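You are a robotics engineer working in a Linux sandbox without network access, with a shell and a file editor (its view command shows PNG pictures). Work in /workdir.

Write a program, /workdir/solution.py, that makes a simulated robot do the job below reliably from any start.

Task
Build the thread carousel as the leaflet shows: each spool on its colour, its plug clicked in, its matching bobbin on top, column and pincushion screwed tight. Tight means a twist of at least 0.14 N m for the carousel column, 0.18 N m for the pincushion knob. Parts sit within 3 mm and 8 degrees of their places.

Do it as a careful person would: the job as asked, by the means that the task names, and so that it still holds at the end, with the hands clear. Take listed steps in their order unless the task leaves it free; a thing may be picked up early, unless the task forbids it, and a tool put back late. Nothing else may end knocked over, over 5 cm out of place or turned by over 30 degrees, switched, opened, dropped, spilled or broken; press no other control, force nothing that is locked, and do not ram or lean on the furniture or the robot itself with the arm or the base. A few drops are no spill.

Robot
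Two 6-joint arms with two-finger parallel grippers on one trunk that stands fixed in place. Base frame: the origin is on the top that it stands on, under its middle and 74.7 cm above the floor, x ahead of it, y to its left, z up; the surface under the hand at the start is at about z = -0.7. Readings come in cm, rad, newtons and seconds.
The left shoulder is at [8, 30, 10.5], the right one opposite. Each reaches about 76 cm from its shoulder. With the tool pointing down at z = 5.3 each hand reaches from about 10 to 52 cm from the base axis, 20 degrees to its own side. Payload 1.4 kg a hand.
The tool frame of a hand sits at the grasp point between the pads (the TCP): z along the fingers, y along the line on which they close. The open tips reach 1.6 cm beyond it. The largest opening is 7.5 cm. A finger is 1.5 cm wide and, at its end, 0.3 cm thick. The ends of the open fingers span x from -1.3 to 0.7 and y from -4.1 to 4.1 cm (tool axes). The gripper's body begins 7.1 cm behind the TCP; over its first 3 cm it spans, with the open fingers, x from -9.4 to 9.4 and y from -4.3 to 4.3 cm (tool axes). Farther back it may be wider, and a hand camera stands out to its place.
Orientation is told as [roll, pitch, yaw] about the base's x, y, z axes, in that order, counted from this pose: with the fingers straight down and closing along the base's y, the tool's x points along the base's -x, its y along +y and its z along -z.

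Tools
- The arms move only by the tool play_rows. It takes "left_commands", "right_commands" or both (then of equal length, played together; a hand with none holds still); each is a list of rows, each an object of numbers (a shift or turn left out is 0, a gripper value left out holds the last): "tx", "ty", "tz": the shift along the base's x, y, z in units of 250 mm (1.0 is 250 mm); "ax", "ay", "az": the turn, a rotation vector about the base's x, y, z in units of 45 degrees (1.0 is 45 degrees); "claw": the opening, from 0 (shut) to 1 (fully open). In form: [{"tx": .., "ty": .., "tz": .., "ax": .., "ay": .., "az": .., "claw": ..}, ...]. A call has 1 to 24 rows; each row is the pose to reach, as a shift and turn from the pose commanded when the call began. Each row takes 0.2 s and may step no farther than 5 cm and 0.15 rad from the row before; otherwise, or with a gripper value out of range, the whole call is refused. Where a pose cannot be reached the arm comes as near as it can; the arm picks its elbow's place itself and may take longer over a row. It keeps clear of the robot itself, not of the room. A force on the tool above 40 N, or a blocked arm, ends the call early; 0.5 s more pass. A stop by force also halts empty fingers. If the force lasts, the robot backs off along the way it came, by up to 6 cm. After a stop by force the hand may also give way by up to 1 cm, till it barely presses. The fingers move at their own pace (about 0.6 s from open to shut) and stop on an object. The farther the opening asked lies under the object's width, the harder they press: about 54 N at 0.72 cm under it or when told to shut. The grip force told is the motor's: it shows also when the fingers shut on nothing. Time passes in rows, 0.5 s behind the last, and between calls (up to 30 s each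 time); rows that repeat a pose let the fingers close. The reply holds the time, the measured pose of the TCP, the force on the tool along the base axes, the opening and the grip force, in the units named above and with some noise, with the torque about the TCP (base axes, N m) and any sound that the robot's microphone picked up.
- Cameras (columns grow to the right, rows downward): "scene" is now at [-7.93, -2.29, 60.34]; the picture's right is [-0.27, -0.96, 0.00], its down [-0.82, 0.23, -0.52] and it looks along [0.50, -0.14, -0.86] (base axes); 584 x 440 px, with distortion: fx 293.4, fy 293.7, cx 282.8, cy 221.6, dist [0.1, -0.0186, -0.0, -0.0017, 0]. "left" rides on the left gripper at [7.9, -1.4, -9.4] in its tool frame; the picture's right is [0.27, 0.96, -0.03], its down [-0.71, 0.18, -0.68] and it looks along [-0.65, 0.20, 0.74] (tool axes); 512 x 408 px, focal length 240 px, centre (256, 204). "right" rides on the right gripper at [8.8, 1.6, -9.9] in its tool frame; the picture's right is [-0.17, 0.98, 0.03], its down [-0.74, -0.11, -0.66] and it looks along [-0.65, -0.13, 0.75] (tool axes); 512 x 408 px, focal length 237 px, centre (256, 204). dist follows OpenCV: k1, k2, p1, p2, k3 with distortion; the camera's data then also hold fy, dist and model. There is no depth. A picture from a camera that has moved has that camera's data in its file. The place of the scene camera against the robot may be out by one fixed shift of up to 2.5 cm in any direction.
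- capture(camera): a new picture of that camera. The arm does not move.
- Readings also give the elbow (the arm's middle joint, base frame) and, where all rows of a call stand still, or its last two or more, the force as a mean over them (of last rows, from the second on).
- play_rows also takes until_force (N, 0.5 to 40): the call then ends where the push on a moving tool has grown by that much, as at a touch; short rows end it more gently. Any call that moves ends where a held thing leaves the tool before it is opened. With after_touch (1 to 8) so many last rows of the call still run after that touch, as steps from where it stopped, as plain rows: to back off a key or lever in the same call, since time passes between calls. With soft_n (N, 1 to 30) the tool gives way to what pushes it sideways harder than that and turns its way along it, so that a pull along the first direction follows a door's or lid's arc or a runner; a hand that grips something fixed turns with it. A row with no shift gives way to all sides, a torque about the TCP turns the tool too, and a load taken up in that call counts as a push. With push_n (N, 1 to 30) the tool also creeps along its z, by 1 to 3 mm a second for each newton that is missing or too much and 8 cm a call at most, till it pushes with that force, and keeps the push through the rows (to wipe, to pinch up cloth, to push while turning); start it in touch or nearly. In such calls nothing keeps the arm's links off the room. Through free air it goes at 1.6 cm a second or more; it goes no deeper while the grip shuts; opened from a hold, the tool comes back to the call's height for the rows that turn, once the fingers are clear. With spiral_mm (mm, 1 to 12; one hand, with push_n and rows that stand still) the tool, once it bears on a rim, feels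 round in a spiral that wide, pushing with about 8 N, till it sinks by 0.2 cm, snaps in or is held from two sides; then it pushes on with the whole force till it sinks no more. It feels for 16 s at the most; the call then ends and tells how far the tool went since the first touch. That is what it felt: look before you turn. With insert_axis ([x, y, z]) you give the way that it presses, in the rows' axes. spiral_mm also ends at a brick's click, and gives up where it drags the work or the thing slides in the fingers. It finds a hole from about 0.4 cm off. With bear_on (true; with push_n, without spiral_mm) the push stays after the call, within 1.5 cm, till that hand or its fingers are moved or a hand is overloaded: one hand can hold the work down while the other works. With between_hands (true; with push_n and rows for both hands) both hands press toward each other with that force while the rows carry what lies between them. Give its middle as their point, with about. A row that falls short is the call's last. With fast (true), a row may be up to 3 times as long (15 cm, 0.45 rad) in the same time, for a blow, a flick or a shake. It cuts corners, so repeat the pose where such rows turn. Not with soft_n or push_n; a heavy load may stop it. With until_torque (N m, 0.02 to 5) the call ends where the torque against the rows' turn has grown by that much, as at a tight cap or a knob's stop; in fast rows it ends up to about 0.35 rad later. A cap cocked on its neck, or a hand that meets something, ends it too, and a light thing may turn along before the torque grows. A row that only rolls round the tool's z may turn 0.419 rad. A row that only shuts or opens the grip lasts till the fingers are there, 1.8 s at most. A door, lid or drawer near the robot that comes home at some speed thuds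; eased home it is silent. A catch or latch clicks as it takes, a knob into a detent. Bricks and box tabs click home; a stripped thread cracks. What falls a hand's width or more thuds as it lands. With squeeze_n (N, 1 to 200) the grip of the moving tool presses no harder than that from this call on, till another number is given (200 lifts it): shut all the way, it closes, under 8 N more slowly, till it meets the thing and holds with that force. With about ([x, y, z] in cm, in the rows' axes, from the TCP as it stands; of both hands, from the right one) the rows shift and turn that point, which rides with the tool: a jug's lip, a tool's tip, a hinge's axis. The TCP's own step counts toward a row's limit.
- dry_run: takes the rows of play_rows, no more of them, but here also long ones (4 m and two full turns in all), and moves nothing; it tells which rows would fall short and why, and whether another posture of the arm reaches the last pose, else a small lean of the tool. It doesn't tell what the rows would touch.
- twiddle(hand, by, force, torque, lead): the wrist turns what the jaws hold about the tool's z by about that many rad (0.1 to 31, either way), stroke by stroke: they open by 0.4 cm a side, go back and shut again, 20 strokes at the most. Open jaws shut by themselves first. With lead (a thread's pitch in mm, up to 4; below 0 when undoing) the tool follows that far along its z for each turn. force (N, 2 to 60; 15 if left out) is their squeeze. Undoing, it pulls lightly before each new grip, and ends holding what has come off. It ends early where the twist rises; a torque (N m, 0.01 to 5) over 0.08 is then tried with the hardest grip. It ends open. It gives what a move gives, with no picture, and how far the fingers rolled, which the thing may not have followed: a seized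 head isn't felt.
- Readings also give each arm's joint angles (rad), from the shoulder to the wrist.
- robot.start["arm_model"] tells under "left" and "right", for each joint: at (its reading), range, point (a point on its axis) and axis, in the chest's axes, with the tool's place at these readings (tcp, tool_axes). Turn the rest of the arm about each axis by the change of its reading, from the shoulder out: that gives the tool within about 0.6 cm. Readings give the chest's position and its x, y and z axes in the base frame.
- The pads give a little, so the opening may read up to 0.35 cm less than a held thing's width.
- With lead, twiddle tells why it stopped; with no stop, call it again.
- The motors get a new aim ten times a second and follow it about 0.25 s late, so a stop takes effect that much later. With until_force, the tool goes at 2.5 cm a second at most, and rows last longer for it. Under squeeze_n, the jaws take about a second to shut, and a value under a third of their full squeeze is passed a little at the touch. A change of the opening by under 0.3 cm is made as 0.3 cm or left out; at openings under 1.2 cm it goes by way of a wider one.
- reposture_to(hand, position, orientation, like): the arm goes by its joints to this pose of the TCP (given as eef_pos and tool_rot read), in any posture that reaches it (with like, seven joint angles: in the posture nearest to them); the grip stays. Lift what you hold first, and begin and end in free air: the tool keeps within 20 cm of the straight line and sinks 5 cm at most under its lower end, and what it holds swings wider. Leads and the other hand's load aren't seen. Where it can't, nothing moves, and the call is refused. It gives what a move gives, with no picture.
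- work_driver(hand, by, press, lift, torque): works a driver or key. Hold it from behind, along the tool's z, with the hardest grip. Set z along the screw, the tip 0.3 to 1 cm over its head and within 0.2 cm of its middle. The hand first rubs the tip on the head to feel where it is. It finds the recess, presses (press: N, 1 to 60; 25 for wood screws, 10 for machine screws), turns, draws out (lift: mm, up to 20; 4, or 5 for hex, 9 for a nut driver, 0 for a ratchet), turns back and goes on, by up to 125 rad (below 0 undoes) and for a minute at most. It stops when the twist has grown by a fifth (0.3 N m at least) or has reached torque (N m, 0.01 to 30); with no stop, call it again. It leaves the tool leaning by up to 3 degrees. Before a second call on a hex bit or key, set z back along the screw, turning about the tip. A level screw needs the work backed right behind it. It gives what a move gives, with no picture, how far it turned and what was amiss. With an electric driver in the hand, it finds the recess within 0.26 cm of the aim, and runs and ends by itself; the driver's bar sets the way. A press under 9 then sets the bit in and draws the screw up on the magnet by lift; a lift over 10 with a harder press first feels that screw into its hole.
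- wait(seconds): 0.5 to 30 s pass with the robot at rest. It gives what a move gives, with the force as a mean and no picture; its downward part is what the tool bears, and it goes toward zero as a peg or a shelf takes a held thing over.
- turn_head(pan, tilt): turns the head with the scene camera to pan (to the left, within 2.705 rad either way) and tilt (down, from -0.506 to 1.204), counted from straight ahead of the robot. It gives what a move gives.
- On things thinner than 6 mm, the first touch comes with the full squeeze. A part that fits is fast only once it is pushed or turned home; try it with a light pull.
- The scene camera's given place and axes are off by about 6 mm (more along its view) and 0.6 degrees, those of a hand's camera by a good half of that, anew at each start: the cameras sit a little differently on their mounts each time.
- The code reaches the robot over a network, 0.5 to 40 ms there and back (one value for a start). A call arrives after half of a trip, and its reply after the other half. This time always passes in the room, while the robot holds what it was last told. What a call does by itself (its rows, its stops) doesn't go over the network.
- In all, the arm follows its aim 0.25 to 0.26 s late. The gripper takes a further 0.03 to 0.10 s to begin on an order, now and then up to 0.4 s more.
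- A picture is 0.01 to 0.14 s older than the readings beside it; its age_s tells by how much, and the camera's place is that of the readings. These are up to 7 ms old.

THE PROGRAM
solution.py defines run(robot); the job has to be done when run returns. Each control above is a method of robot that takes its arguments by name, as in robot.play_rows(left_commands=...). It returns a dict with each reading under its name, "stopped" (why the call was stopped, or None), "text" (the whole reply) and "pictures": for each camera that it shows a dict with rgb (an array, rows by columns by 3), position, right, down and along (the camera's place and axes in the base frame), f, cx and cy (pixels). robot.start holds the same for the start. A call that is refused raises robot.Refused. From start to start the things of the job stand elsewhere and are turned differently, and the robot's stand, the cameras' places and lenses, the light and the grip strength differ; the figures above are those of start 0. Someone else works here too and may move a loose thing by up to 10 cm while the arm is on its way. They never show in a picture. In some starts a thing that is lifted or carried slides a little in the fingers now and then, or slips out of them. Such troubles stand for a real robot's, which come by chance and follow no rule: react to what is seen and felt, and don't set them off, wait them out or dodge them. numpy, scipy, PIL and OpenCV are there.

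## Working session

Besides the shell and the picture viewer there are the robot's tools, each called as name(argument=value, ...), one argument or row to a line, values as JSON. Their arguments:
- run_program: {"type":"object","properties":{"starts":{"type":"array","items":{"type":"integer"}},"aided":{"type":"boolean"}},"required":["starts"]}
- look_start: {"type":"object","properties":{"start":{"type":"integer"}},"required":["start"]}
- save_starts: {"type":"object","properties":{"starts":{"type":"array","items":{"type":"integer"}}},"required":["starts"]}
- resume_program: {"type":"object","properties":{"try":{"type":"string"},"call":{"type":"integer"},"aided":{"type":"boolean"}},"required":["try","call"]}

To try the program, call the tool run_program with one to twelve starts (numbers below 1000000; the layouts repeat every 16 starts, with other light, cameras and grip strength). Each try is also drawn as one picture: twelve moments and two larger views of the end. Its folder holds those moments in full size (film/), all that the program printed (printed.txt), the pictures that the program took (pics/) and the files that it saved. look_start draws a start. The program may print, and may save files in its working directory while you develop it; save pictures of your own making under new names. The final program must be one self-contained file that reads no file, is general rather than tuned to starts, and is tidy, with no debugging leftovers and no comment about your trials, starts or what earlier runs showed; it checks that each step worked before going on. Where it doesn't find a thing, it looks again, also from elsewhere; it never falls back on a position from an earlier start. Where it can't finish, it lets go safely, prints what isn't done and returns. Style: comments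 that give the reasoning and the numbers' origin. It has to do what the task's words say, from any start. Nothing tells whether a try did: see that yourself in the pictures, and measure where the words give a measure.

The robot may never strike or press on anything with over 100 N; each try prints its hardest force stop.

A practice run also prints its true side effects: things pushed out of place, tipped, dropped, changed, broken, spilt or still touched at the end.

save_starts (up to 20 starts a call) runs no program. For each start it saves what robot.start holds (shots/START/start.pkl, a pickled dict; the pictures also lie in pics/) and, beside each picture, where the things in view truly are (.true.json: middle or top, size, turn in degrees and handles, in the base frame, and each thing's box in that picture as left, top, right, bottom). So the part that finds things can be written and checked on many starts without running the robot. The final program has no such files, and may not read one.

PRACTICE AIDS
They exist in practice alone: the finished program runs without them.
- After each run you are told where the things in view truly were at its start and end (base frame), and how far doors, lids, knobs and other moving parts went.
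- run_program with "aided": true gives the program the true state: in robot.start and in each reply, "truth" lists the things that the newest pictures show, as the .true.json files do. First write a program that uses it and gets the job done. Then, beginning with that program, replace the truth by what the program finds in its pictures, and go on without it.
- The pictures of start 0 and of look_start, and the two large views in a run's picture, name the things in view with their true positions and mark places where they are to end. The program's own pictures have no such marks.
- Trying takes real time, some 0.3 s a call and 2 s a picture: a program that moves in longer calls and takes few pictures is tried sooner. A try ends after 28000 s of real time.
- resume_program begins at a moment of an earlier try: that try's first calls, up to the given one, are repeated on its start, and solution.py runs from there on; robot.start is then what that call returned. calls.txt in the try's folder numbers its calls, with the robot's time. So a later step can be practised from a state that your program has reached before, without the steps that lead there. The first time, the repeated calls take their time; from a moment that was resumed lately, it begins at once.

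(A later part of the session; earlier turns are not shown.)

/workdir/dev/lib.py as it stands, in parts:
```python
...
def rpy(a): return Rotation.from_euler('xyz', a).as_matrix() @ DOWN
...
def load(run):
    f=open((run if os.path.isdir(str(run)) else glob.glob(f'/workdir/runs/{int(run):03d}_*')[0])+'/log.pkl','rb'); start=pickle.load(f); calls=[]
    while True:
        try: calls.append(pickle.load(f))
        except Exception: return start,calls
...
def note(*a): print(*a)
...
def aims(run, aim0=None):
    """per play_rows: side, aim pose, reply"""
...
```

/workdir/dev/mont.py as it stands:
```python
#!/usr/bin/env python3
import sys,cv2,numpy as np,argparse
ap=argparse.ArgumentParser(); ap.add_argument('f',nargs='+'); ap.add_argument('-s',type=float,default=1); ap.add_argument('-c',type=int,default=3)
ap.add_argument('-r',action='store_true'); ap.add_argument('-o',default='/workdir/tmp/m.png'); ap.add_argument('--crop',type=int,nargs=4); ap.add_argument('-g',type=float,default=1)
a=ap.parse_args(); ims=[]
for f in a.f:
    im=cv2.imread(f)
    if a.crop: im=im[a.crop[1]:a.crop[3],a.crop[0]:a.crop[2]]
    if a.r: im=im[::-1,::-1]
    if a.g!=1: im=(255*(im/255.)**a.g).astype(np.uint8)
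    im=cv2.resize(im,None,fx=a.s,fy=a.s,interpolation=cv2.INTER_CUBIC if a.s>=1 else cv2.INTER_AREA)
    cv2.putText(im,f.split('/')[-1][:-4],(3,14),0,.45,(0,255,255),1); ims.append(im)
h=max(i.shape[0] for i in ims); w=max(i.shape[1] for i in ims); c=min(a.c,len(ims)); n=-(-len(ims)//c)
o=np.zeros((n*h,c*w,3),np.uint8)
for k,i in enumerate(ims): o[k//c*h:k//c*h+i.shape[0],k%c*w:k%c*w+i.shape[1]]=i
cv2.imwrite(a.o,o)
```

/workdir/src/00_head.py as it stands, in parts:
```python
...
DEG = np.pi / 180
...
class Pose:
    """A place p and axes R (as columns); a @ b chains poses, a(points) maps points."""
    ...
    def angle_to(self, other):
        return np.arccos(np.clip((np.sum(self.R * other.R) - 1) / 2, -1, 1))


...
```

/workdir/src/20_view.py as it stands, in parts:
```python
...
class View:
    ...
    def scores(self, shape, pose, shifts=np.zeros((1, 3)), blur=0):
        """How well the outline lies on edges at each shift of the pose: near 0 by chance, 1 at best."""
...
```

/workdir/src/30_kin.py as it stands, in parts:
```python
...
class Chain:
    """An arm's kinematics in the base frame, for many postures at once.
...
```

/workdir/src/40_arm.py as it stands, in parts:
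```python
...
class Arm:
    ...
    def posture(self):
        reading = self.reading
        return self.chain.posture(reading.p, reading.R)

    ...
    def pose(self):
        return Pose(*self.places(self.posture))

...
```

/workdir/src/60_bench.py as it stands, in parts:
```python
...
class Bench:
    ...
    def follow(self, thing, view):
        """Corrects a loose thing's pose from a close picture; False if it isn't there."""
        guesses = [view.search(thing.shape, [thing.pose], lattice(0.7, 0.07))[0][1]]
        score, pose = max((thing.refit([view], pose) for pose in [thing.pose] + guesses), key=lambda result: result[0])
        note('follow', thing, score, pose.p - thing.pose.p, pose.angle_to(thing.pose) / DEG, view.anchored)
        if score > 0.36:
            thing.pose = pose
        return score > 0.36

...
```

```bash
cd /workdir && cat src/80_hand.py src/90_build.py; cat dev/x_4.py dev/build.sh dev/rec.py
```

```text
# ---------------------------------------------------------------- taking and placing

def hover(arm, pose, heights, gap=None):
    """Travels to above a pose, at the first of the heights that the arm reaches. The other arm makes way first."""
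    postures = arm.postures([pose.shifted(height * EZ) for height in heights])
    able = arm.margin(postures) > 0.03
    if not able.any():
        raise NoWay(f'the {arm.side} arm does not reach there')
    arm.other.park()
    arm.travel(postures[able.argmax()], gap)


def pick(grasp):
    arm, thing = grasp.arm, grasp.thing
    bench = arm.rig.bench
    hover(arm, grasp.hand(thing.pose), (6, 4), grasp.gap)
    for lift in (2.2, 0):
        if not bench.follow(thing, arm.look()):
            thing.pose = None
            raise Setback(f'the {thing} is not where it was')
        arm.settle(grasp.hand(thing.pose).shifted(lift * EZ))
    bench.follow(thing, arm.look())
    note('at grasp', (arm.pose.inv @ thing.pose).p - grasp.grip.p)
    arm.fingers(0, 200)
    note('gap', arm.gap, arm.value('gripper_force'))
    grip = arm.pose.inv @ thing.pose
    arm.grip = square(Pose(grip.p * [1, 0, 1], swing(EZ, unit(grip.axis * [1, 0, 1]))), EY)
    arm.held, thing.pose = thing, None
    arm.glide(arm.pose.shifted(3 * EZ))
    see_grip(arm, arm.look())


def see_grip(arm, view):
    """Measures how the thing lies in the fingers."""
    hand, shape = view.pose @ arm.camera.inv, arm.held.shape
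    was = hand @ arm.grip
    pose = fit([view], shape, was, [0.08, 0.05, 0.08, 0.02, 0.1, 0.02], axes=hand.R, reaches=(4, 3, 2, 1.5, 1.5))
    note('grip', arm.held, view.scores(shape, pose)[0], (pose.p - was.p) @ hand.R, turn_of(swing(was.axis, pose.axis)) @ hand.R / DEG, arm.gap)
    arm.grip = square(hand.inv @ pose, EY)


def let_go(arm, lift):
    thing = arm.held
    thing.pose, arm.held = arm.pose @ arm.grip, None
    arm.fingers(PINCH[thing.kind][2])
    arm.glide(arm.pose.shifted(lift * EZ), 0.8)


def put_down(grasp, pose):
    arm, thing = grasp.arm, grasp.thing
    hover(arm, grasp.hand(pose), (3,))
    see_grip(arm, arm.look())
    hand = square(pose, grasp.across) @ arm.grip.inv
    arm.settle(hand.shifted(0.3 * EZ))
    arm.sink(hand.shifted(-0.15 * EZ))
    let_go(arm, 3.5)
    thing.pose = pose
    if not arm.rig.bench.follow(thing, arm.look()):
        thing.pose = None


# ---------------------------------------------------------------- building

# For each kind, its height over the seat (cm) where it meets its post, where it is surely past the post's chamfer, and
# where only the thread or the click is left.
DEPTHS = {'column': (1.15, 0.8, 0.5), 'spool': (2.4, 1.95, 0), 'plug': (1.46, 1.22, 0.45), 'bobbin': (1.28, 0.85, 0),
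          'thimble': (1.6, 1.1, 0), 'dish': (1.45, 1.0, 0), 'knob': (1.05, 0.78, 0.5)}
PITCH = 0.125  # both studs are M8


class Slot:
    """A part's place on the carousel, on top of another part or at a point of the base's deck."""

    def __init__(self, kind, paint=None, at=None, under=None, over=0.0):
        self.kind, self.paint, self.under = kind, paint, under
        self.foot = at if under is None else under.foot + over * EZ
        self.seat = Pose(self.foot + KINDS[kind][0].height / 2 * EZ)
        self.depth, self.entered, self.short = DEPTHS[kind]
        self.thing, self.done = None, False

    def __str__(self):
        return f'{self.paint} {self.kind}' if self.paint else self.kind

    @property
    def spool(self):
        """The spool that this place rides on, if any: it has a millimetre of play on its pin."""
        return self.under and (self.under.thing if self.under.kind == 'spool' else self.under.spool)


def leaflet_steps(paints):
    """The slots in the leaflet's order, given the colours of the base's discs."""
    column = Slot('column', at=DECK * EZ)
    spools = [Slot('spool', paint, at=post) for paint, post in zip(paints, POSTS[1:])]
    plugs = [Slot('plug', spool.paint, under=spool, over=4.5 - 1.46) for spool in spools]
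    bobbins = [Slot('bobbin', plug.paint, under=plug, over=2.42) for plug in plugs]
    dish = Slot('dish', under=column, over=8.8)
    return [column, *spools, *plugs, *bobbins, Slot('thimble', at=POSTS[0]), dish, Slot('knob', under=dish, over=0.4)]


def see_carousel(arm):
    view = arm.look()
    if not arm.rig.bench.follow_carousel(view):
        raise Setback('the carousel is not where it was')
    return view


def fit_on(grasp, slot):
    """Lowers the held thing onto its post as far as it goes without force, and lets go."""
    arm, thing, bench = grasp.arm, grasp.thing, grasp.arm.rig.bench
    foot, clear, entered = thing.shape.at(0), slot.depth + 0.4, slot.entered
    seat = square(bench.base.pose @ slot.seat, grasp.across)

    def hand(height):
        return seat.shifted(height * EZ) @ arm.grip.inv

    def offset():
        return (arm.pose @ arm.grip)(foot) - seat(foot)

    hover(arm, hand(clear), (2.5, 1.6, 0.8))
    for _ in range(3):
        for _ in range(5):
            view = see_carousel(arm)
            see_grip(arm, view)
            seat = square(bench.base.pose @ slot.seat, grasp.across)
            if slot.spool:
                seat.p[:2] = bench.sighted(slot.spool, view, 0.1, 0)[1].p[:2]
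            note('align', offset() - clear * EZ, (arm.pose @ arm.grip).axis)
            if norm(offset()[:2]) < 0.1 and abs(offset()[2] - clear) < 0.3:
                break
            arm.settle(hand(clear))
        for stir in (0, 0.15, 0.3):  # where it stands on the post's chamfer, a small circle lets it drop
            arm.sink(hand(entered - 0.45), stir=stir)
            note('entered', stir, offset() - slot.depth * EZ, arm.value('ft_force'))
            if offset()[2] < entered:
                break
        if offset()[2] < entered:
            break
        arm.settle(hand(clear))
    else:
        raise Setback(f'the {thing} does not go onto its post')
    if thing.kind == 'plug':  # its stem is a tight fit; it goes in until the fingertips stand on the spool
        arm.push(arm.postures([hand(0.8)])[0], 6)
        arm.push(arm.postures([hand(slot.short)])[0], 12)
        arm.push(arm.postures([hand(slot.short)])[0], 0)
    else:
        arm.sink(hand(slot.short - 0.25), 0.25)
    note('sunk', offset(), arm.value('ft_force'))
    thing.seat, slot.thing = slot.seat.shifted(slot.short * EZ), thing
    let_go(arm, 3)
    note('height', thing, *height_over(slot, see_carousel(arm)), tr(thing.kind))


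def height_over(slot, view):
    """How well a slot's thing is seen on its post, and how far over its seat."""
    bench = view.arm.rig.bench
    score, pose = bench.sighted(slot.thing, view, 0.04, 0.6)
    return score, pose.p[2] - slot.seat.p[2]


def press(rig, slot):
    """Holds a plug by its pin and pushes on its collar until it clicks."""
    plug, solids = slot.thing, rig.obstacles([slot.thing])
    hands = [square(plug.pose, across) @ grip_of(plug, lean, 3.05).inv
             for lean in (0, -10, -20, -30) for across in heading(np.arange(24) * 15 * DEG)]
    options = []
    for arm in rig.arms:
        # The wrist's motors are weak, so the push has to pass close by their axes.
        levers = [norm(arm.chain.jacobian(q, arm.chain.tool(q)[0])[3:, 2]) for q in arm.postures(hands)]
        costs = hand_costs(arm, hands, 2.2, 2.5, plug.pose.p, solids) + 0.15 * np.array(levers)
        options.append((costs.min(), arm, plug.pose.inv @ hands[costs.argmin()]))
    cost, arm, hold = min(options, key=lambda option: option[0])
    note('press', cost, arm.side)
    if cost == np.inf:
        raise NoWay(f'neither hand can press the {slot}')
    hover(arm, plug.pose @ hold, (3.5, 2.5), 2.2)
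    see_carousel(arm)
    arm.settle(plug.pose @ hold)
    note('height', *height_over(slot, see_carousel(arm)), (plug.pose @ hold).p - arm.pose.p)
    arm.fingers(0, 200)
    start = arm.aimed
    rig.sounds.clear()
    for force in (10, 17, 23, 28, 33):
        arm.push(start, force)
        note('push', force, arm.gap, arm.value('ft_force'), arm.pose.p - (plug.pose @ hold).p, rig.sounds)
        if rig.sounds:
            break
    arm.push(start, 0)
    arm.fingers(2.2)
    arm.glide(arm.pose.shifted(2.5 * EZ))
    plug.seat = slot.seat
    note('height', *height_over(slot, see_carousel(arm)))


def stroke_for(rig, thing):
    """The arm, grip and clockwise run of finger directions that turn a thing on the middle stud farthest at one go."""
    best, solids, yaws = (0, None), rig.obstacles([thing]), np.arange(72, 0, -1) * 5 * DEG
    for arm, lean in itertools.product(rig.arms, (0, -10, -20, -30, -40)):
        grip = grip_of(thing, lean, 8.45 if thing.kind == 'column' else None)
        hands = [square(thing.pose, across) @ grip.inv for across in heading(yaws)]
        costs = hand_costs(arm, hands, PINCH[thing.kind][2], 0.3, thing.pose.p, solids)
        first = costs.argmax()
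        good = np.r_[np.roll(costs < 2.2, -first), False]
        ends = np.nonzero(~good)[0]
        k = np.diff(ends).argmax()
        run = yaws[first] - np.arange(ends[k] + 1, ends[k + 1]) * 5 * DEG
        worth = min(len(run), 36) + 0.3 * lean - 0.1 * norm(thing.pose.p - arm.foot)
        if len(run) > 10 and (best[1] is None or worth > best[0]):
            entry = square(thing.pose, heading(run.mean())).shifted(4 * EZ) @ grip.inv
            if arm.margin(arm.postures([entry]))[0] > 0.04:
                best = (worth, (arm, grip, run))
    if best[1] is None:
        raise NoWay(f'neither hand can turn the {thing}')
    return best[1]


def screw(rig, slot):
    """Turns the column or the knob down its stud, stroke by stroke, and tightens it."""
    thing, gap = slot.thing, PINCH[slot.kind][2]
    arm, grip, yaws = stroke_for(rig, thing)
    note('stroke', arm.side, grip.axis, np.ptp(yaws) / DEG)

    def hands(first, last, step):
        return [square(thing.pose, heading(yaw)) @ grip.inv for yaw in np.linspace(first, last, int(abs(last - first) / step) + 2)]

    yaw = yaws.mean()
    hover(arm, hands(yaw, yaw, 1)[0], (4,), gap)
    see_carousel(arm)
    arm.settle(hands(yaw, yaw, 1)[0])
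    for _ in range(int(2 * np.pi * (slot.short + 0.2) / PITCH / np.ptp(yaws)) + 2):
        arm.follow(hands(yaw, yaws[0], 0.3), fast=True)
        note('height', *height_over(slot, see_carousel(arm)), tr(thing.kind), tr('base'))
        arm.settle(hands(yaws[0], yaws[0], 1)[0])
        note('settled', arm.pose.p - hands(yaws[0], yaws[0], 1)[0].p)
        arm.fingers(0, 36 / thing.shape.radius)
        try:
            arm.follow(hands(yaws[0], yaws[-1], 0.13), until_torque=0.25)
        except Setback as e:
            note(e)
        yaw = yaws.mean() + wrap(np.arctan2(arm.pose.R[1, 1], arm.pose.R[0, 1]) - yaws.mean())
        note('turned', (yaws[0] - yaw) / DEG, arm.gap, arm.value('gripper_force'), arm.value('moment'), ((arm.aimed - arm.posture) * 1000).round())
        thing.seat = slot.seat.shifted(max(thing.seat.p[2] - slot.seat.p[2] - PITCH * (yaws[0] - yaw) / 2 / np.pi, 0) * EZ)
        tight = False
        if yaw > yaws[-1] + 0.035:
            arm.fingers(0, 200)
            for k in range(5):
                arm.follow(hands(yaw, yaw - 0.03, 1))
                yaw -= 0.03
                note('tighten', arm.value('moment'), ((arm.aimed - arm.posture) * 1000).round())
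                tight = arm.value('moment')[2] > 0.42
                if tight:
                    break
        arm.fingers(gap)
        if tight:
            break
    else:
        raise Setback(f'the {thing} does not get tight')
    thing.seat = slot.seat
    arm.follow(hands(yaw, yaws.mean(), 0.3), fast=True)
    arm.settle(hands(yaws.mean(), yaws.mean(), 1)[0].shifted(4 * EZ))
    note('lag', ((arm.aimed - arm.posture) * 1000).round())
    note('height', *height_over(slot, see_carousel(arm)), tr(thing.kind), tr('base'))


def inspect(rig, thing):
    arm = min(rig.arms, key=lambda arm: norm(arm.foot - thing.pose.p))
    arm.other.park()
    view = arm.look_at(thing.pose.p, 19)
    results = [thing.refit([view], view.search(thing.shape, [pose], lattice(0.7, 0.07))[0][1]) for pose in (thing.pose, thing.pose.turned(np.pi * EZ, thing.pose.p))]
    note('inspect', [r[0] for r in results], unit(view.pose.p - thing.pose.p) @ thing.pose.axis)
    thing.pose = max(results, key=lambda r: r[0])[1]


def fill(rig, slot):
    bench = rig.bench
    while slot.thing is None:
        things = [t for t in bench.all(slot.kind) if t.seat is None and t.pose and (t.paint not in THREADS or t.kind == 'dish' or t.paint == slot.paint)]
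        thing = things[0]
        if thing.kind == 'plug':
            inspect(rig, thing)
        take, place, stopover = next_carry(rig, thing, (bench.base.pose @ slot.seat).shifted(slot.short * EZ), slot.depth + 1.3 - slot.short)
        pick(take)
        if stopover:
            put_down(place, stopover)
        else:
            fit_on(place, slot)
    if slot.kind == 'plug':
        press(rig, slot)
    elif slot.short:
        screw(rig, slot)
    slot.done = True
def go(robot, upto=99, only=None):
    if 'CK' in globals(): rig=restore(robot)
    else:
        rig=Rig(robot); views=rig.set_up(); rig.bench.find_all(views); rig.extra=rig.bench.disc_paints(views); note(rig.extra)
    slots=leaflet_steps(rig.extra or THREADS)
    for k,s in enumerate(slots):
        for t in rig.bench.all(s.kind):
            if t.seat and norm(t.seat.p-s.seat.p)<1: s.thing=t; s.done=norm(t.seat.p-s.seat.p)<.001 and k!=globals().get('REDO')
    for k,s in enumerate(slots[:upto]):
        if not s.done and (only is None or k in only): checkpoint(rig,f'before {k} {s}'); fill(rig,s)
    for a in rig.arms: a.park()
    checkpoint(rig,'end')
#!/bin/bash
# build.sh final | [experiment.py] [checkpoint.pkl]
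cd /workdir
if [ "$1" = final ]; then python3 dev/strip.py; else cat src/*.py dev/rec.py > solution.py
for f in "$@"; do case $f in *.pkl) python3 -c "import base64,sys;print('import base64\nCK=pickle.loads(base64.b64decode(%r))'%base64.b64encode(open('$f','rb').read()))" >> solution.py;; *) cat $f >> solution.py;; esac; done; fi
python3 -m py_compile solution.py && wc -l solution.py

# ---- dev only
import pickle, time, traceback, sys
np.set_printoptions(precision=2, suppress=True, linewidth=220)
class Recorder:
    def __init__(s, robot):
        s.robot, s.start, s.Refused, s.n = robot, robot.start, robot.Refused, 0
        s.f = open('log.pkl', 'wb'); pickle.dump(dict(robot.start), s.f); s.truth = robot.start.get('truth'); s.t=0
        s.known = set(robot.start) | {'text', 'pictures', 'stopped', 'truth', 'taken'}
    def __getattr__(s, name):
        def call(**kw):
            t=time.time()
            try: r = getattr(s.robot, name)(**kw)
            except s.Refused as e:
                pickle.dump((name, kw, str(e)), s.f); s.f.flush(); s.n += 1
                note('REFUSED', name, str(e)[:200]); raise
            finally: s.t+=time.time()-t
            s.n += 1
            pickle.dump((name, kw, dict(r)), s.f); s.f.flush()
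            if r.get('truth'): s.truth = r['truth']
            ex = {k: v for k, v in r.items() if k not in s.known and 'joints allow' not in k and 'mean force' not in k}
            if name == 'dry_run': ex = {k: v for k, v in ex.items() if 'short' in k}
            if ex or r.get('stopped'): note('   reply', name, r.get('stopped'), str(ex)[:300])
            return r
        return call
NOTES = None; REC = None; RIG = [None]
def note(*a):
    t = RIG[0].state['clock'] if RIG[0] else 0
    print(f'[{REC.n if REC else 0} {t:.0f}s]', *[round(float(x), 3) if isinstance(x, (float, np.floating)) else x for x in a], file=NOTES or sys.stdout, flush=True)
_init = Rig.__init__
def _i(self, robot): self.state = dict(robot.start); RIG[0] = self; _init(self, robot)
Rig.__init__ = _i
_run = globals().get('run')
def run(robot):
    global NOTES, REC
    NOTES = open('notes.txt', 'w'); REC = Recorder(robot); t = time.time()
    try: globals().get('experiment', _run)(REC)
    except Exception: note(traceback.format_exc()); print(traceback.format_exc()[-150:])
    _flush(); print(f'real {time.time()-t:.0f} in calls {REC.t:.0f} cpu {time.process_time():.0f} calls {REC.n}')
def tr(name, k=None):
    T = [t for t in REC.truth or [] if t['name'].endswith(name)]
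    if len(T) > 1: T = [t for t in T if t['centre'][2] > 3]
    return [(t['centre'], t['yaw'], t['tilt']) for t in T]
SHOW = []
_look = Arm.look
def _l(self):
    v = _look(self); _flush(); SHOW.append((v, REC.n)); return v
def _flush():
    while SHOW:
        v, n = SHOW.pop(); rig = RIG[0]; a = v.arm
        im = cv2.resize((255 * (v.rgb[..., ::-1] / 255) ** .75).astype(np.uint8), None, fx=2, fy=2, interpolation=cv2.INTER_CUBIC)
        items = [(t.shape, t.pose, (0, 0, 255)) for t in rig.bench.things if t.pose] + ([(a.held.shape, v.pose @ a.camera.inv @ a.grip, (255, 0, 255))] if a.held else [])
        for shape, pose, c in items:
            if unit(pose.p - v.pose.p) @ v.pose.axis > .2:
                P, uv, _ = v.trace(shape, pose)
                for x, y in np.round(uv[v.shows(P)] * 2 + .5).astype(int) if len(P) else (): im[y, x] = c
        cv2.imwrite(f'v{n:04d}.jpg', im, [cv2.IMWRITE_JPEG_QUALITY, 92, cv2.IMWRITE_JPEG_SAMPLING_FACTOR, cv2.IMWRITE_JPEG_SAMPLING_FACTOR_444])
_call = Rig.call
def _c(self, name, **k): _flush(); return _call(self, name, **k)
Arm.look = _l; Rig.call = _c
def _pp(x): return None if x is None else (x.p, x.R)
def _up(x): return None if x is None else Pose(*x)
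def dump(rig):
    return dict(stand=_pp(rig.stand), leaflet=_pp(rig.leaflet), state={k: v for k, v in rig.state.items() if k not in ('pictures', 'truth')},
        arms=[dict(aim=_pp(a.aim), mount=_pp(a.mount), residue=_pp(a.residue), camera=_pp(a.camera), grip=_pp(a.grip), offsets=a.offsets, checks=a.checks,
                   chain=vars(a.chain), records=[(q, _pp(h)) for q, h in a.records], held=a.held and rig.bench.things.index(a.held)) for a in rig.arms],
        things=[{k: (('P', _pp(v)) if isinstance(v, Pose) else v) for k, v in vars(t).items() if k not in ('shape', 'tilts')} for t in rig.bench.things],
        extra=getattr(rig, 'extra', None))
def checkpoint(rig, label=''):
    n = REC.n + globals().get('CK', {}).get('n', 0)
    pickle.dump(dict(dump(rig), n=n), open(f'ck{n:04d}.pkl', 'wb')); note('CHECKPOINT', n, label)
def restore(robot, D=None):
    D = D or CK; rig = Rig.__new__(Rig); RIG[0] = rig
    rig.robot, rig.state, rig.sounds, rig.stand, rig.leaflet = robot, {**D['state'], **{k: v for k, v in robot.start.items() if k != 'arm_model'}}, [], _up(D['stand']), _up(D['leaflet'])
    rig.bench = Bench(rig); rig.arms = []; rig.extra = D['extra']
    for t, d in zip(rig.bench.things, D['things']):
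        for k, v in d.items(): setattr(t, k, _up(v[1]) if isinstance(v, tuple) and v[:1] == ('P',) else v)
    for side, d in zip(('left', 'right'), D['arms']):
        a = Arm.__new__(Arm); a.rig, a.side, a.inward, a.shapes = rig, side, 1 if side == 'right' else -1, {}
        a.chain = Chain.__new__(Chain); vars(a.chain).update(d['chain'])
        for k in ('aim', 'mount', 'residue', 'camera', 'grip'): setattr(a, k, _up(d[k]))
        a.offsets, a.checks, a.records = d['offsets'], d.get('checks', 0), [(q, _up(h)) for q, h in d['records']]
        a.held = None if d['held'] is None else rig.bench.things[d['held']]; rig.arms.append(a)
    rig.fixtures = [Solid(Pose(), 5.2, 3), Solid.rod(0 * EZ, np.array([-8.0, 0, 58]), 2.6)]
    for arm in rig.arms: rig.fixtures += [Solid(Pose(arm.chain.foot), 4.2, 11, 1.2), Solid(Pose(arm.chain.foot), 5.2, 13)]
    return rig
```

```bash
cd /workdir && cat dev/lib.py dev/t15.py dev/t18.py dev/n; ls runs | tail -30; ls shots | head -50
```

```text
import glob,pickle,json,time,sys,os
for _f in sorted(glob.glob('/workdir/src/*.py')): exec(compile(open(_f).read(),_f,'exec'))
np.set_printoptions(precision=2,suppress=True,linewidth=200)
def rpy(a): return Rotation.from_euler('xyz', a).as_matrix() @ DOWN
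def crop(v,P,half,items=(),size=240,label='',g=.75):
    u,w=v.project(np.array(P,float)); h=half/v.grain(np.array(P,float)); k=-size/2/h; M=np.array([[k,0,size/2-k*u],[0,k,size/2-k*w]])
    im=cv2.warpAffine(v.rgb[...,::-1],M,(size,size),flags=cv2.INTER_CUBIC); im=(255*(im/255.)**g).astype(np.uint8)
    for it in items:
        for q in v.trace(it[0],it[1])[1]:
            x,y=np.round(M@np.r_[q,1]).astype(int)
            if 0<=x<size and 0<=y<size: im[y,x]=it[2] if len(it)>2 else (0,0,255)
    cv2.putText(im,str(label),(3,12),0,.42,(0,255,255),1); return im
def sheet(ims,c=8,o='/workdir/tmp/m.png'):
    ims=list(ims); c=min(c,len(ims))
    while len(ims)%c: ims.append(ims[0]*0)
    cv2.imwrite(o,np.vstack([np.hstack(ims[i:i+c]) for i in range(0,len(ims),c)]))
def last(k=-1): return sorted(glob.glob('/workdir/runs/*'),key=lambda s:int(os.path.basename(s).split('_')[0]))[k]
def load(run):
    f=open((run if os.path.isdir(str(run)) else glob.glob(f'/workdir/runs/{int(run):03d}_*')[0])+'/log.pkl','rb'); start=pickle.load(f); calls=[]
    while True:
        try: calls.append(pickle.load(f))
        except Exception: return start,calls
class Fake:
    """kinematic stand-in: moves as told, returns the start pictures"""
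    class Refused(Exception): pass
    def __init__(s,n):
        s.start=pickle.load(open(f'/workdir/shots/{n}/start.pkl','rb')); s.state={k:v for k,v in s.start.items() if k!='pictures'}; s.state['stopped']=None
    def capture(s,camera): return {'pictures':{camera:s.start['pictures'][camera]}}
    def turn_head(s,**k): return s.state
    def dry_run(s,**k): return {}
    def play_rows(s,**k):
        for side in ('left','right'):
            if side+'_commands' in k:
                r=k[side+'_commands'][-1]; s.state['clock']+=.5+.2*len(k[side+'_commands'])
                s.state[side+'_eef_pos']=np.array(s.state[side+'_eef_pos'])+25*np.array([r['tx'],r['ty'],r['tz']])
                R=turn(np.array([r['ax'],r['ay'],r['az']])*45*DEG)@rpy(s.state[side+'_tool_rot'])
                s.state[side+'_tool_rot']=Rotation.from_matrix(R@DOWN).as_euler('xyz')
        return s.state
class End(BaseException): pass
class Replay:
    class Refused(Exception): pass
    def __init__(s,run,upto=None): s.start,s.calls=load(run); s.n=0; s.upto=upto or len(s.calls); s.truth=s.start.get('truth')
    def __getattr__(s,name):
        def call(**kw):
            if s.n>=s.upto: raise End('end')
            n,k,r=s.calls[s.n]
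            if n!=name: raise End(f'diverged at {s.n}: {n} vs {name}')
            s.n+=1
            if isinstance(r,str): raise s.Refused(r)
            if r.get('truth'): s.truth=r['truth']
            return r
        return call
def shots(run):
    """(index, camera, picture, state, truth) of each capture"""
    start,calls=load(run); st=dict(start); out=[]
    for i,(n,k,r) in enumerate(calls):
        if isinstance(r,str) or n=='dry_run': continue
        if n=='capture': out.append((i+1,k['camera'],r['pictures'][k['camera']],dict(st),r.get('truth')))
        else: st.update(r)
    return start,out
def note(*a): print(*a)
def surveyed(run):
    """rig and views as after set_up, from a survey run's out.pkl, and the truth in the mat frame (roughly)"""
    V,P,A=pickle.load(open(run+'/out.pkl','rb')); rp=Replay(run); r=Rig(rp); r.stand=Pose(*P[0])@Pose((-6*('009_' in run),0,0)); r.leaflet=Pose(*P[1])
    for a,x in zip(r.arms,A): a.mount=Pose(x[0],x[1]); a.offsets=x[2]; a.camera=Pose(x[3],x[4])
    views=[]
    for side,pic,p,R,sight in V:
        v=View(pic); v.pose=Pose(p,R); v.sight=sight; v.arm=r.arms[side=='right']; v.anchored=True; v.posture=v.arm.postures([v.pose@v.arm.camera.inv])[0]; views.append(v)
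    T={}
    for t in rp.start['truth']+[t for n,k,x in rp.calls if n=='capture' for t in x['truth']]: T[(t['name'],*np.round(np.array(t['centre'])/1.5))]=t
    return r,views,list(T.values())
def with_rec():
    import __main__; exec(open('/workdir/dev/rec.py').read(), vars(__main__))
def aims(run, aim0=None):
    """per play_rows: side, aim pose, reply"""
    start,calls=load(run); aim=aim0 or {s:Pose(start[s+'_eef_pos'],rpy(start[s+'_tool_rot'])) for s in ('left','right')}; out=[]
    for i,(n,k,r) in enumerate(calls):
        if n!='play_rows' or isinstance(r,str): continue
        for s in aim:
            if s+'_commands' in k:
                w=k[s+'_commands'][-1]
                aim[s]=Pose(aim[s].p+25*np.array([w['tx'],w['ty'],w['tz']]),turn(np.array([w['ax'],w['ay'],w['az']])*45*DEG)@aim[s].R)
                if r['stopped']: aim[s]=Pose(r[s+'_eef_pos'],rpy(r[s+'_tool_rot']))
                out.append((i+1,s,aim[s],r))
    return out
def layout(n):
    """a rig in its own base frame with the bench filled from the saved truth"""
    rig=Rig(Fake(n)); T={}
    for f in glob.glob(f'/workdir/shots/{n}/**/*.true.json',recursive=True):
        J=json.load(open(f)); J=J if isinstance(J,list) else J['things']
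        for t in J: T[(t['name'],*t['centre'])]=t
    T=list(T.values()); lf=[t for t in T if t['name']=='leaflet']
    yaw=(lf[0]['yaw']+90)*DEG if lf else 0
    rig.stand=Pose(0*EZ,turn(-yaw*EZ))
    for a in rig.arms: a.mount=rig.stand
    c=np.array(lf[0]['centre'] if lf else (80,0,0.))*[1,1,0]
    rig.leaflet=Pose(c-7.4*heading(np.array(yaw))+.45*EZ,turn(yaw*EZ)@turn(30*DEG*EY)); rng=np.random.default_rng(n)
    for t in T:
        for th in rig.bench.things:
            if th.pose is None and t['name'].endswith(th.kind) and (th.kind not in('spool','bobbin') or th.paint in t['name']):
                p=th.resting(th.tilts[0],1)[0]; y={'base':t['yaw']-90,'block':t['yaw']}.get(th.kind,rng.uniform(0,360))
                th.pose=rig.stand@p.turned(y*DEG*EZ,p.p).shifted(np.array(t['centre'])*[1,1,0]); break
    return rig
exec(open('/workdir/dev/lib.py').read())
def plan_all(rig):
    B=rig.bench; base=B.base.pose
    jobs=[(B.all('column')[0],Pose(7.125*EZ),.5,3.2)]+[(t,Pose(POSTS[k+1]+2.25*EZ),0,4) for k,t in enumerate(B.all('spool'))]
    jobs+=[(t,Pose(POSTS[k+1]+4.89*EZ),.5,2.5) for k,t in enumerate(B.all('plug'))]+[(t,Pose(POSTS[k+1]+6.05*EZ),0,3) for k,t in enumerate(B.all('bobbin'))]
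    jobs+=[(B.all('thimble')[0],Pose(POSTS[0]+1*EZ),0,3.2),(B.all('dish')[0],Pose(11.5*EZ),0,2.8),(B.all('knob')[0],Pose(13.7*EZ),0,2.5)]
    n=0
    for t,seat,short,lift in jobs:
        for k in range(4):
            t0=time.time()
            try: pk,pl,via=next_carry(rig,t,(base@seat).shifted(short*EZ),lift)
            except NoWay as e: print('!!!!',e,t.pose.p); break
            n+=1
            if time.time()-t0>2: print('   slow',time.time()-t0)
            if via is None: break
            t.pose=via
        t.pose=base@seat; t.seat=seat
    print('carries',n)
def note(*a): print(*[round(float(x),1) if isinstance(x,(float,np.floating)) else x for x in a[1:]],end=' | ')
if __name__=='__main__':
  for run in sorted(glob.glob('/workdir/runs/009_*')):
    rig,views,T=surveyed(run); rig.bench.find_all(views); print(run,[round(norm(rig.bench.base.pose.p-a.foot)) for a in rig.arms]); plan_all(rig)
exec(open('/workdir/dev/lib.py').read())
for n in (131,136,139):
    rig,views,T=surveyed(f'runs/009_start{n}'); B=rig.bench; B.find_all(views)
    print([(t.pose and rig.stand.inv(t.pose.p),round(float(getattr(t,'score',0)),2)) for t in B.all('plug')+B.all('thimble')],[t['centre'] for t in T if t['name']=='bobbin plug'])
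    S=leaflet_steps(THREADS)
    for t,s in zip(B.all('column')+B.all('spool'),S): t.pose=B.base.pose@s.seat
    for t,s in zip(B.all('plug'),S[5:]):
        if not t.pose: continue
        print(n,'place',[(round(float(g.cost),1),a.side[0],l) for a in rig.arms for l,g in grasps(a,t,(B.base.pose@s.seat).shifted(.45*EZ),[-70,-65,-60,-55,55,60,65],2.3,rig.obstacles([t])).items()])
        print('  pick',[(round(float(g.cost),1),a.side[0],l) for a in rig.arms for l,g in grasps(a,t,t.pose,LEANS,4,rig.obstacles([t])).items()][:5],sorted(round(float(s.distance(t.pose.p)),1) for s in rig.obstacles([t]))[:3],[round(norm(t.pose.p-a.foot)) for a in rig.arms])
#!/bin/bash
# notes of a run, compact:  n RUN [grep -v pattern]
d=$(ls -d /workdir/runs/$1* | tail -1); grep -v -E "${2:-^$}" $d/notes.txt | sed 's/  */ /g; s/\[ /[/g; s/ \]/]/g; s/\b0\././g' | cut -c1-${W:-170}
002_start1
003_start10
005_start10
006_start10
007_start107
007_start96
008_start103
008_start112
009_start128
009_start130
009_start131
009_start136
009_start139
009_start141
010_start10
011_start10
012_start10
013_start10
014_start10
015_start10
016_start10
017_start10
018_start10
0
1
10
1003
11
12
13
14
15
16
17
2
2004
27
3
32
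33
4
43
48
5
6
7
8
9
999999
```

```bash
cd /workdir && ls runs/016_start10 | head -20; ls start0 start0/pics; W=150 dev/n 018 | tail -30; cat shots/10/pics/000_scene.true.json 2>/dev/null | head -c 600; ls shots/10 shots/10/*
```

```text
calls.txt
ck0298.pkl
ck0355.pkl
ck0376.pkl
film
film.png
log.pkl
notes.txt
pics
printed.txt
solution.py
v0003.jpg
v0006.jpg
v0008.jpg
v0010.jpg
v0013.jpg
v0016.jpg
v0021.jpg
v0025.jpg
v0028.jpg
start0:
pics

start0/pics:
000_left.json
000_left.png
000_right.json
000_right.png
000_scene.json
000_scene.png
[3 486s] inspect [np.float64(.8335155643340577), np.float64(.6800284480502228)] -.09
[3 486s] plan plug 3.455 right .834 .582 110.0 [14.53 -11.67 .9]
[7 497s] follow plug .884 [.02 -.03 -.] .643 True
[9 500s] follow plug .852 [-.01 -.01 -.] .148 True
[11 502s] follow plug .819 [-.01 -. -.] 1.041 True
[11 502s] at grasp [-.11 .03 -.02]
[12 503s] gap 1.66 56.8
[14 504s] grip plug .523 [. .01 -.01] [-.02 -1.31 .04] 1.66
[18 511s] grip plug .538 [-.02 -.02 -.01] [.19 -.52 -.48] 1.66
[23 518s] follow plug .554 [-.01 .02 -.] 2.025 True
[26 519s] inspect [np.float64(.7655335893764496), np.float64(.6260434736478102)] -.074
[26 519s] plan plug 1.959 left .832 1.128 60.0 None
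[31 526s] follow plug .542 [-.06 .04 .] .573 True
[33 529s] follow plug .357 [.02 -.01 .] .721 True
[33 529s] Traceback (most recent call last):
 File "solution.py", line 1798, in run
 try: globals().get('experiment', _run)(REC)
 ~~~~~~~~~~~~~~~~~~~~~~~~~~~~~~~~~^^^^^
 File "solution.py", line 1860, in experiment
 def experiment(robot): go(robot)
 ~~^^^^^^^
 File "solution.py", line 1857, in go
 if not s.done and (only is None or k in only): checkpoint(rig,f'before {k} {s}'); fill(rig,s)
 ~~~~^^^^^^^
 File "solution.py", line 1752, in fill
 pick(take)
 ~~~~^^^^^^
 File "solution.py", line 1491, in pick
 raise Setback(f'the {thing} is not where it was')
<run_path>.Setback: the plug is not where it was
{"time_s": 0.0, "things": [{"name": "carousel base", "centre": [18.8, -1.0, 1.8], "size": [16.8, 16.8, 4.4], "yaw": 0.0, "tilt": 0, "foot_top_z": [-0.4, 4.0], "box": [261, 235, 326, 297]}, {"name": "red silk spool", "centre": [45.0, 28.1, 1.9], "size": [3.3, 3.3, 4.5], "yaw": 163.0, "tilt": 0, "foot_top_z": [-0.4, 4.1], "box": [190, 176, 206, 194]}, {"name": "red silk bobbin", "centre": [39.6, 22.2, 0.2], "size": [2.1, 2.1, 1.2], "yaw": -151.0, "tilt": 0, "foot_top_z": [-0.4, 0.8], "box": [213, 199, 220, 206]}, {"name": "yellow silk spool", "centre": [37.4, 29.6, 1.9], "size": [3.3, 3.3, 4.5],shots/10/start.pkl

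shots/10:
pics
start.pkl

shots/10/pics:
000_left.json
000_left.png
000_left.true.json
000_right.json
000_right.png
000_right.true.json
000_scene.json
000_scene.png
000_scene.true.json
```

View /workdir/start0/pics/000_scene.png

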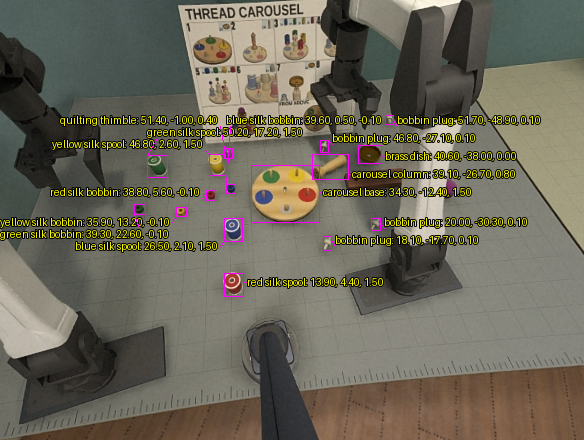

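```bash
cd /workdir && python3 - <<'E'
import re
p='src/60_bench.py'; s=open(p).read()
s=s.replace("""        note('follow', thing, score, pose.p - thing.pose.p, pose.angle_to(thing.pose) / DEG, view.anchored)
""","""        score = max(score, view.scores(thing.shape, pose)[0])  # in the hand's shadow, edges tell more than lightness
        note('follow', thing, score, pose.p - thing.pose.p, pose.angle_to(thing.pose) / DEG, view.anchored)
""")
open(p,'w').write(s)
E
echo "def experiment(robot): go(robot)" > tmp/e.py; ls runs/018_start10/*.pkl runs/017_start10/*.pkl; dev/build.sh dev/x_4.py tmp/e.py runs/016_start10/ck0376.pkl
```

```text
runs/017_start10/ck0298.pkl
runs/017_start10/ck0343.pkl
runs/017_start10/log.pkl
runs/018_start10/ck0376.pkl
runs/018_start10/log.pkl
1863 solution.py
```

resume_program(
  try="016_start10",
  call=376,
  aided=true,
)

```text
start 10: the program ran to its end; ended at 589 s after 69 calls; force stops 0; side effects: tc plug2 is still touched; picture: runs/019_start10/film.png
truly, at the start (base frame, cm): carousel base middle [18.8, -1.0, 1.8], turned 0.0 degrees; red silk spool middle [45.0, 28.1, 1.9], turned 163.0 degrees; red silk bobbin middle [39.6, 22.2, 0.2], turned -151.0 degrees; yellow silk spool middle [37.4, 29.6, 1.9], turned -110.0 degrees; yellow silk bobbin middle [50.5, 22.7, 0.2], turned 177.0 degrees; green silk spool middle [32.5, 42.1, 1.9], turned -120.0 degrees; green silk bobbin middle [38.8, 10.2, 0.2], turned 156.0 degrees; blue silk spool middle [22.9, -28.1, 1.9], turned 105.0 degrees; blue silk bobbin middle [44.2, 13.3, 0.2], turned 154.0 degrees; quilting thimble middle [55.7, -32.1, 0.7], turned 64.0 degrees; brass dish middle [40.9, -31.8, 0.3], turned -36.0 degrees; bobbin plug middle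 [50.5, -11.0, 0.5], turned -45.0 degrees; bobbin plug middle [32.7, -9.6, 0.5], turned 122.0 degrees; bobbin plug middle [15.4, -20.8, 0.5], turned -151.0 degrees; bobbin plug middle [19.5, -35.2, 0.5], turned -139.0 degrees; carousel column middle [38.0, -1.6, 1.2], turned 163.0 degrees
truly, at the end (base frame, cm): carousel base middle [18.8, -1.1, 1.8], turned -2.0 degrees; red silk spool middle [24.0, -3.0, 3.9], turned 145.0 degrees; yellow silk spool middle [22.1, 3.3, 4.0], turned 136.0 degrees; yellow silk bobbin middle [50.5, 22.7, 0.2], turned 177.0 degrees; green silk spool middle [15.7, 3.5, 3.9], turned 164.0 degrees; green silk bobbin middle [38.8, 10.2, 0.2], turned 156.0 degrees; blue silk spool middle [13.4, -2.6, 3.9], turned 150.0 degrees; blue silk bobbin middle [44.2, 13.3, 0.2], turned 154.0 degrees; quilting thimble middle [55.7, -32.1, 0.7], turned 64.0 degrees; brass dish middle [40.9, -31.8, 0.3], turned -36.0 degrees; bobbin plug middle [24.0, -3.1, 6.6], turned -87.0 degrees; bobbin plug middle [32.7, -9.6, 0.5], turned 122.0 degrees; bobbin plug middle [21.8, 3.2, 7.8], turned 62.0 degrees; bobbin plug middle [19.5, -35.2, 0.5], turned -139.0 degrees; carousel column middle [18.8, -1.1, 6.8], turned -75.0 degrees; pincushion knob middle [34.7, 4.5, 2.1], turned -95.0 degrees
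solution.py", line 1612, in fit_on
    raise Setback(f'the {thing} does not go onto its post')
<run_path>.Setback: the plug does not go onto its post

real 152 in calls 143 cpu 9 calls 69
```

```bash
cd /workdir && W=150 dev/n 019 'File|\^|carousel' | tail -52; ls runs/019_start10/v*.jpg | tr '\n' ' '
```

```text
[33 528s] follow plug .606 [-.08 .01 .] .452 True
[35 531s] follow plug .715 [.1 .01 .] 1.107 True
[35 531s] at grasp [-.33 .22 .28]
[36 532s] gap 1.58 57.4
[38 533s] grip plug .67 [.05 .02 -.04] [-.01 1.68 -.02] 1.58
[41 538s] grip plug .777 [.05 -.03 -.05] [-.32 1.05 -.52] 1.58
[41 538s] sighted yellow spool .788 [.01 .02 .]
[41 538s] align [-.3 -.04 2.22] [-. .02 1.]
[43 541s] grip plug .741 [.04 -.02 -.06] [.05 -.33 .08] 1.58
[43 541s] sighted yellow spool .783 [-.05 .02 .]
[43 541s] align [-.09 .03 -.43] [-. .01 1.]
[45 543s] grip plug .756 [.04 -.02 -.05] [.1 -.28 .16] 1.58
[45 543s] sighted yellow spool .748 [-.12 -.03 .]
[45 543s] align [-.06 .06 -.33] [-.01 .02 1.]
[47 545s] grip plug .76 [.03 -.01 -.05] [.1 -.09 .17] 1.58
[47 545s] sighted yellow spool .651 [-.06 . .]
[47 545s] align [-.17 .05 -.23] [-. .02 1.]
[49 548s] grip plug .745 [.03 -.01 -.04] [.15 -.2 .25] 1.58
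[49 548s] sighted yellow spool .789 [-.09 .03 -.]
[49 548s] align [-.04 .08 -.22] [-.01 .01 1.]
[50 550s] entered 0 [.13 -.1 .02] [1.1, 1.5, 3.9]
[51 554s] entered .15 [.19 -.15 -.01] [2.9, 2.4, 2.8]
[52 557s] entered .3 [.19 -.18 .01] [2.4, 1.2, 2.3]
[54 559s] grip plug .752 [.02 -.01 -.03] [.16 -.59 .25] 1.58
[54 559s] sighted yellow spool .573 [-.01 .03 .]
[54 559s] align [-.11 .03 -.19] [-.01 -. 1.]
[56 562s] grip plug .744 [.02 -.01 -.03] [.07 -.15 .12] 1.58
[56 562s] sighted yellow spool .783 [-.12 . .]
[56 562s] align [.1 .05 -.19] [-. -. 1.]
[58 564s] grip plug .76 [.01 -.01 -.02] [.05 -.05 .09] 1.58
[58 564s] sighted yellow spool .64 [-.05 .01 -.]
[58 564s] align [-.03 .04 -.14] [-. -. 1.]
[59 567s] entered 0 [.15 -.12 .17] [-.9, 2.8, 3.9]
[60 570s] entered .15 [.16 -.16 .16] [1.7, 2.5, 2.8]
[61 573s] entered .3 [.14 -.18 .18] [1.9, .6, 2.5]
[63 575s] grip plug .749 [.01 -.01 -.03] [.07 -.88 .09] 1.58
[63 575s] sighted yellow spool .797 [-.08 -.02 .]
[63 575s] align [.08 .09 -.1] [. -.01 1.]
[65 578s] grip plug .758 [.01 -. .] [.01 .51 .03] 1.58
[65 578s] sighted yellow spool .789 [-.12 -.01 .]
[65 578s] align [.02 .07 -.01] [-. .01 1.]
[66 581s] entered 0 [.23 -.1 .2] [2.2, 2.3, 3.5]
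[67 584s] entered .15 [.22 -.13 .19] [4.4, 2.0, 3.9]
[68 587s] entered .3 [.23 -.2 .21] [2.7, 1.3, 2.8]
[69 589s] Traceback (most recent call last):
 try: globals().get('experiment', _run)(REC)
 def experiment(robot): go(robot)
 if not s.done and (only is None or k in only): checkpoint(rig,f'before {k} {s}'); fill(rig,s)
 fit_on(place, slot)
 raise Setback(f'the {thing} does not go onto its post')
<run_path>.Setback: the plug does not go onto its post

runs/019_start10/v0003.jpg runs/019_start10/v0007.jpg runs/019_start10/v0009.jpg runs/019_start10/v0011.jpg runs/019_start10/v0014.jpg runs/019_start10/v0018.jpg runs/019_start10/v0023.jpg runs/019_start10/v0026.jpg runs/019_start10/v0031.jpg runs/019_start10/v0033.jpg runs/019_start10/v0035.jpg runs/019_start10/v0038.jpg runs/019_start10/v0041.jpg runs/019_start10/v0043.jpg runs/019_start10/v0045.jpg runs/019_start10/v0047.jpg runs/019_start10/v0049.jpg runs/019_start10/v0054.jpg runs/019_start10/v0056.jpg runs/019_start10/v0058.jpg runs/019_start10/v0063.jpg runs/019_start10/v0065.jpg 
```

```bash
cd /workdir && cat > tmp/a.py <<'E'
exec(open('/workdir/dev/lib.py').read())
D=pickle.load(open('runs/016_start10/ck0376.pkl','rb'))
print([d.get('checks') for d in D['arms']])
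aim0={s:Pose(*d['aim']) for s,d in zip(('left','right'),D['arms'])}
ch={}
for s,d in zip(('left','right'),D['arms']):
    c=Chain.__new__(Chain); vars(c).update(d['chain']); ch[s]=c
for i,s,a,r in aims(19,aim0):
    if s=='left':
        rd=Pose(r[s+'_eef_pos'],rpy(r[s+'_tool_rot'])); q=ch[s].posture(rd.p,rd.R)
        print(i,(rd.p-a.p),((q-ch[s].posture(a.p,a.R))*1000).round(),q, r[s+'_ft_force'])
print(ch['left'].low,ch['left'].high)
E
python3 tmp/a.py | sed 's/  */ /g' | cut -c1-150; python3 dev/mont.py runs/019_start10/v00{35,49,65}.jpg runs/019_start10/film/*11* -c 2 -s .7 2>&1 | tail -1; ls runs/019_start10/film
```

```text
[1, 7]
30 [-0.38 0.49 -0.41] [ 2. -34. 66. -47. -28. 7.] [-1.51 -1.05 1.15 -0.36 0.5 -1.17] [0.5, 8.2, -1.4]
32 [-0.36 0.13 -0.51] [ -2. -21. 55. -55. -16. 2.] [-1.52 -1.01 1.24 -0.5 0.52 -1.17] [0.0, -0.9, -0.4]
34 [-0.3 -0.05 -0. ] [ -4. -25. 45. -50. -8. 4.] [-1.53 -0.99 1.29 -0.57 0.53 -1.17] [1.0, -1.3, 1.9]
36 [-0.3 -0.04 -0. ] [ -4. -26. 46. -51. -8. 5.] [-1.53 -0.99 1.29 -0.57 0.53 -1.17] [1.7, -0.9, 2.0]
37 [-0.25 0.29 -1.53] [ -2. 2. 57. -56. -8. 4.] [-1.53 -1.02 1.24 -0.5 0.52 -1.16] [0.9, -0.4, -2.6]
40 [-0.66 0.11 -0.43] [ -4. -38. 65. -72. -9. -31.] [-0.43 -1.29 1.79 -0.2 -1.03 -1.19] [-3.5, -1.2, 1.7]
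42 [-0.36 0.03 -0.49] [ 0. -20. 57. -74. -20. -33.] [-0.43 -1.25 1.86 -0.32 -1.03 -1.22] [0.7, -0.4, 0.9]
44 [-0.37 0.05 -0.43] [ 2. -24. 62. -82. -25. -33.] [-0.43 -1.25 1.87 -0.33 -1.04 -1.22] [-0.4, -0.2, 0.5]
46 [-0.38 0.1 -0.42] [ 3. -25. 65. -80. -26. -34.] [-0.43 -1.25 1.86 -0.32 -1.04 -1.22] [1.2, -0.3, -0.3]
48 [-0.39 0.17 -0.48] [ 5. -24. 64. -75. -22. -29.] [-0.43 -1.24 1.85 -0.3 -1.03 -1.22] [-0.3, 0.3, 0.5]
50 [-0.18 0.05 0.39] [ 8. -36. 54. -60. -42. -31.] [-0.43 -1.23 1.85 -0.32 -1.05 -1.22] [1.1, 1.5, 3.9]
51 [-0.09 0.02 0.35] [ 10. -29. 56. -64. -54. -35.] [-0.43 -1.22 1.86 -0.33 -1.07 -1.22] [2.9, 2.4, 2.8]
52 [-0.09 -0.01 0.37] [ 10. -27. 54. -62. -56. -34.] [-0.43 -1.22 1.85 -0.32 -1.07 -1.22] [2.4, 1.2, 2.3]
53 [-0.35 0.08 -0.54] [ 3. -22. 65. -83. -25. -40.] [-0.44 -1.24 1.85 -0.3 -1.04 -1.23] [-0.3, 0.8, -0.1]
55 [-0.33 0.08 -0.59] [ 3. -20. 60. -77. -19. -36.] [-0.44 -1.22 1.83 -0.28 -1.04 -1.21] [0.5, -0.2, 0.0]
57 [-0.31 0.11 -0.61] [ 3. -19. 60. -77. -19. -34.] [-0.44 -1.22 1.83 -0.28 -1.04 -1.21] [0.1, 0.4, -0.2]
59 [-0.15 0.04 0.35] [ 8. -31. 52. -57. -45. -30.] [-0.43 -1.21 1.84 -0.3 -1.07 -1.2 ] [-0.9, 2.8, 3.9]
60 [-0.12 0.02 0.34] [ 10. -28. 57. -62. -55. -36.] [-0.43 -1.21 1.84 -0.3 -1.08 -1.21] [1.7, 2.5, 2.8]
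61 [-0.14 0. 0.36] [ 9. -28. 56. -60. -54. -38.] [-0.43 -1.21 1.84 -0.3 -1.08 -1.21] [1.9, 0.6, 2.5]
62 [-0.26 0.11 -0.59] [ 7. -16. 65. -81. -32. -40.] [-0.43 -1.22 1.83 -0.28 -1.05 -1.21] [3.2, 0.5, -2.3]
64 [-0.32 0.22 -0.55] [ 7. -21. 62. -74. -20. -27.] [-0.43 -1.22 1.83 -0.27 -1.05 -1.19] [-2.2, 0.6, -0.4]
66 [-0.08 0.1 0.34] [ 11. -31. 54. -60. -47. -27.] [-0.43 -1.21 1.84 -0.3 -1.07 -1.2 ] [2.2, 2.3, 3.5]
67 [-0.08 0.07 0.33] [ 11. -32. 58. -66. -50. -36.] [-0.43 -1.21 1.85 -0.31 -1.07 -1.21] [4.4, 2.0, 3.9]
68 [-0.08 0.02 0.35] [ 10. -29. 56. -66. -55. -30.] [-0.43 -1.21 1.84 -0.31 -1.08 -1.2 ] [2.7, 1.3, 2.8]
69 [-0.31 0.15 -0.57] [ 6. -21. 68. -86. -28. -33.] [-0.44 -1.22 1.84 -0.29 -1.05 -1.2 ] [-2.2, 0.7, -0.8]
[-3.02 -3.11 0.3 -2.87 -1.3 -2.06] [2.58 0.49 2.81 0.21 1.3 2.06]
00_481s.png
01_481s.png
02_510s.png
03_510s.png
04_510s.png
05_538s.png
06_538s.png
07_567s.png
08_567s.png
09_567s.png
10_589s.png
11_589s.png
```

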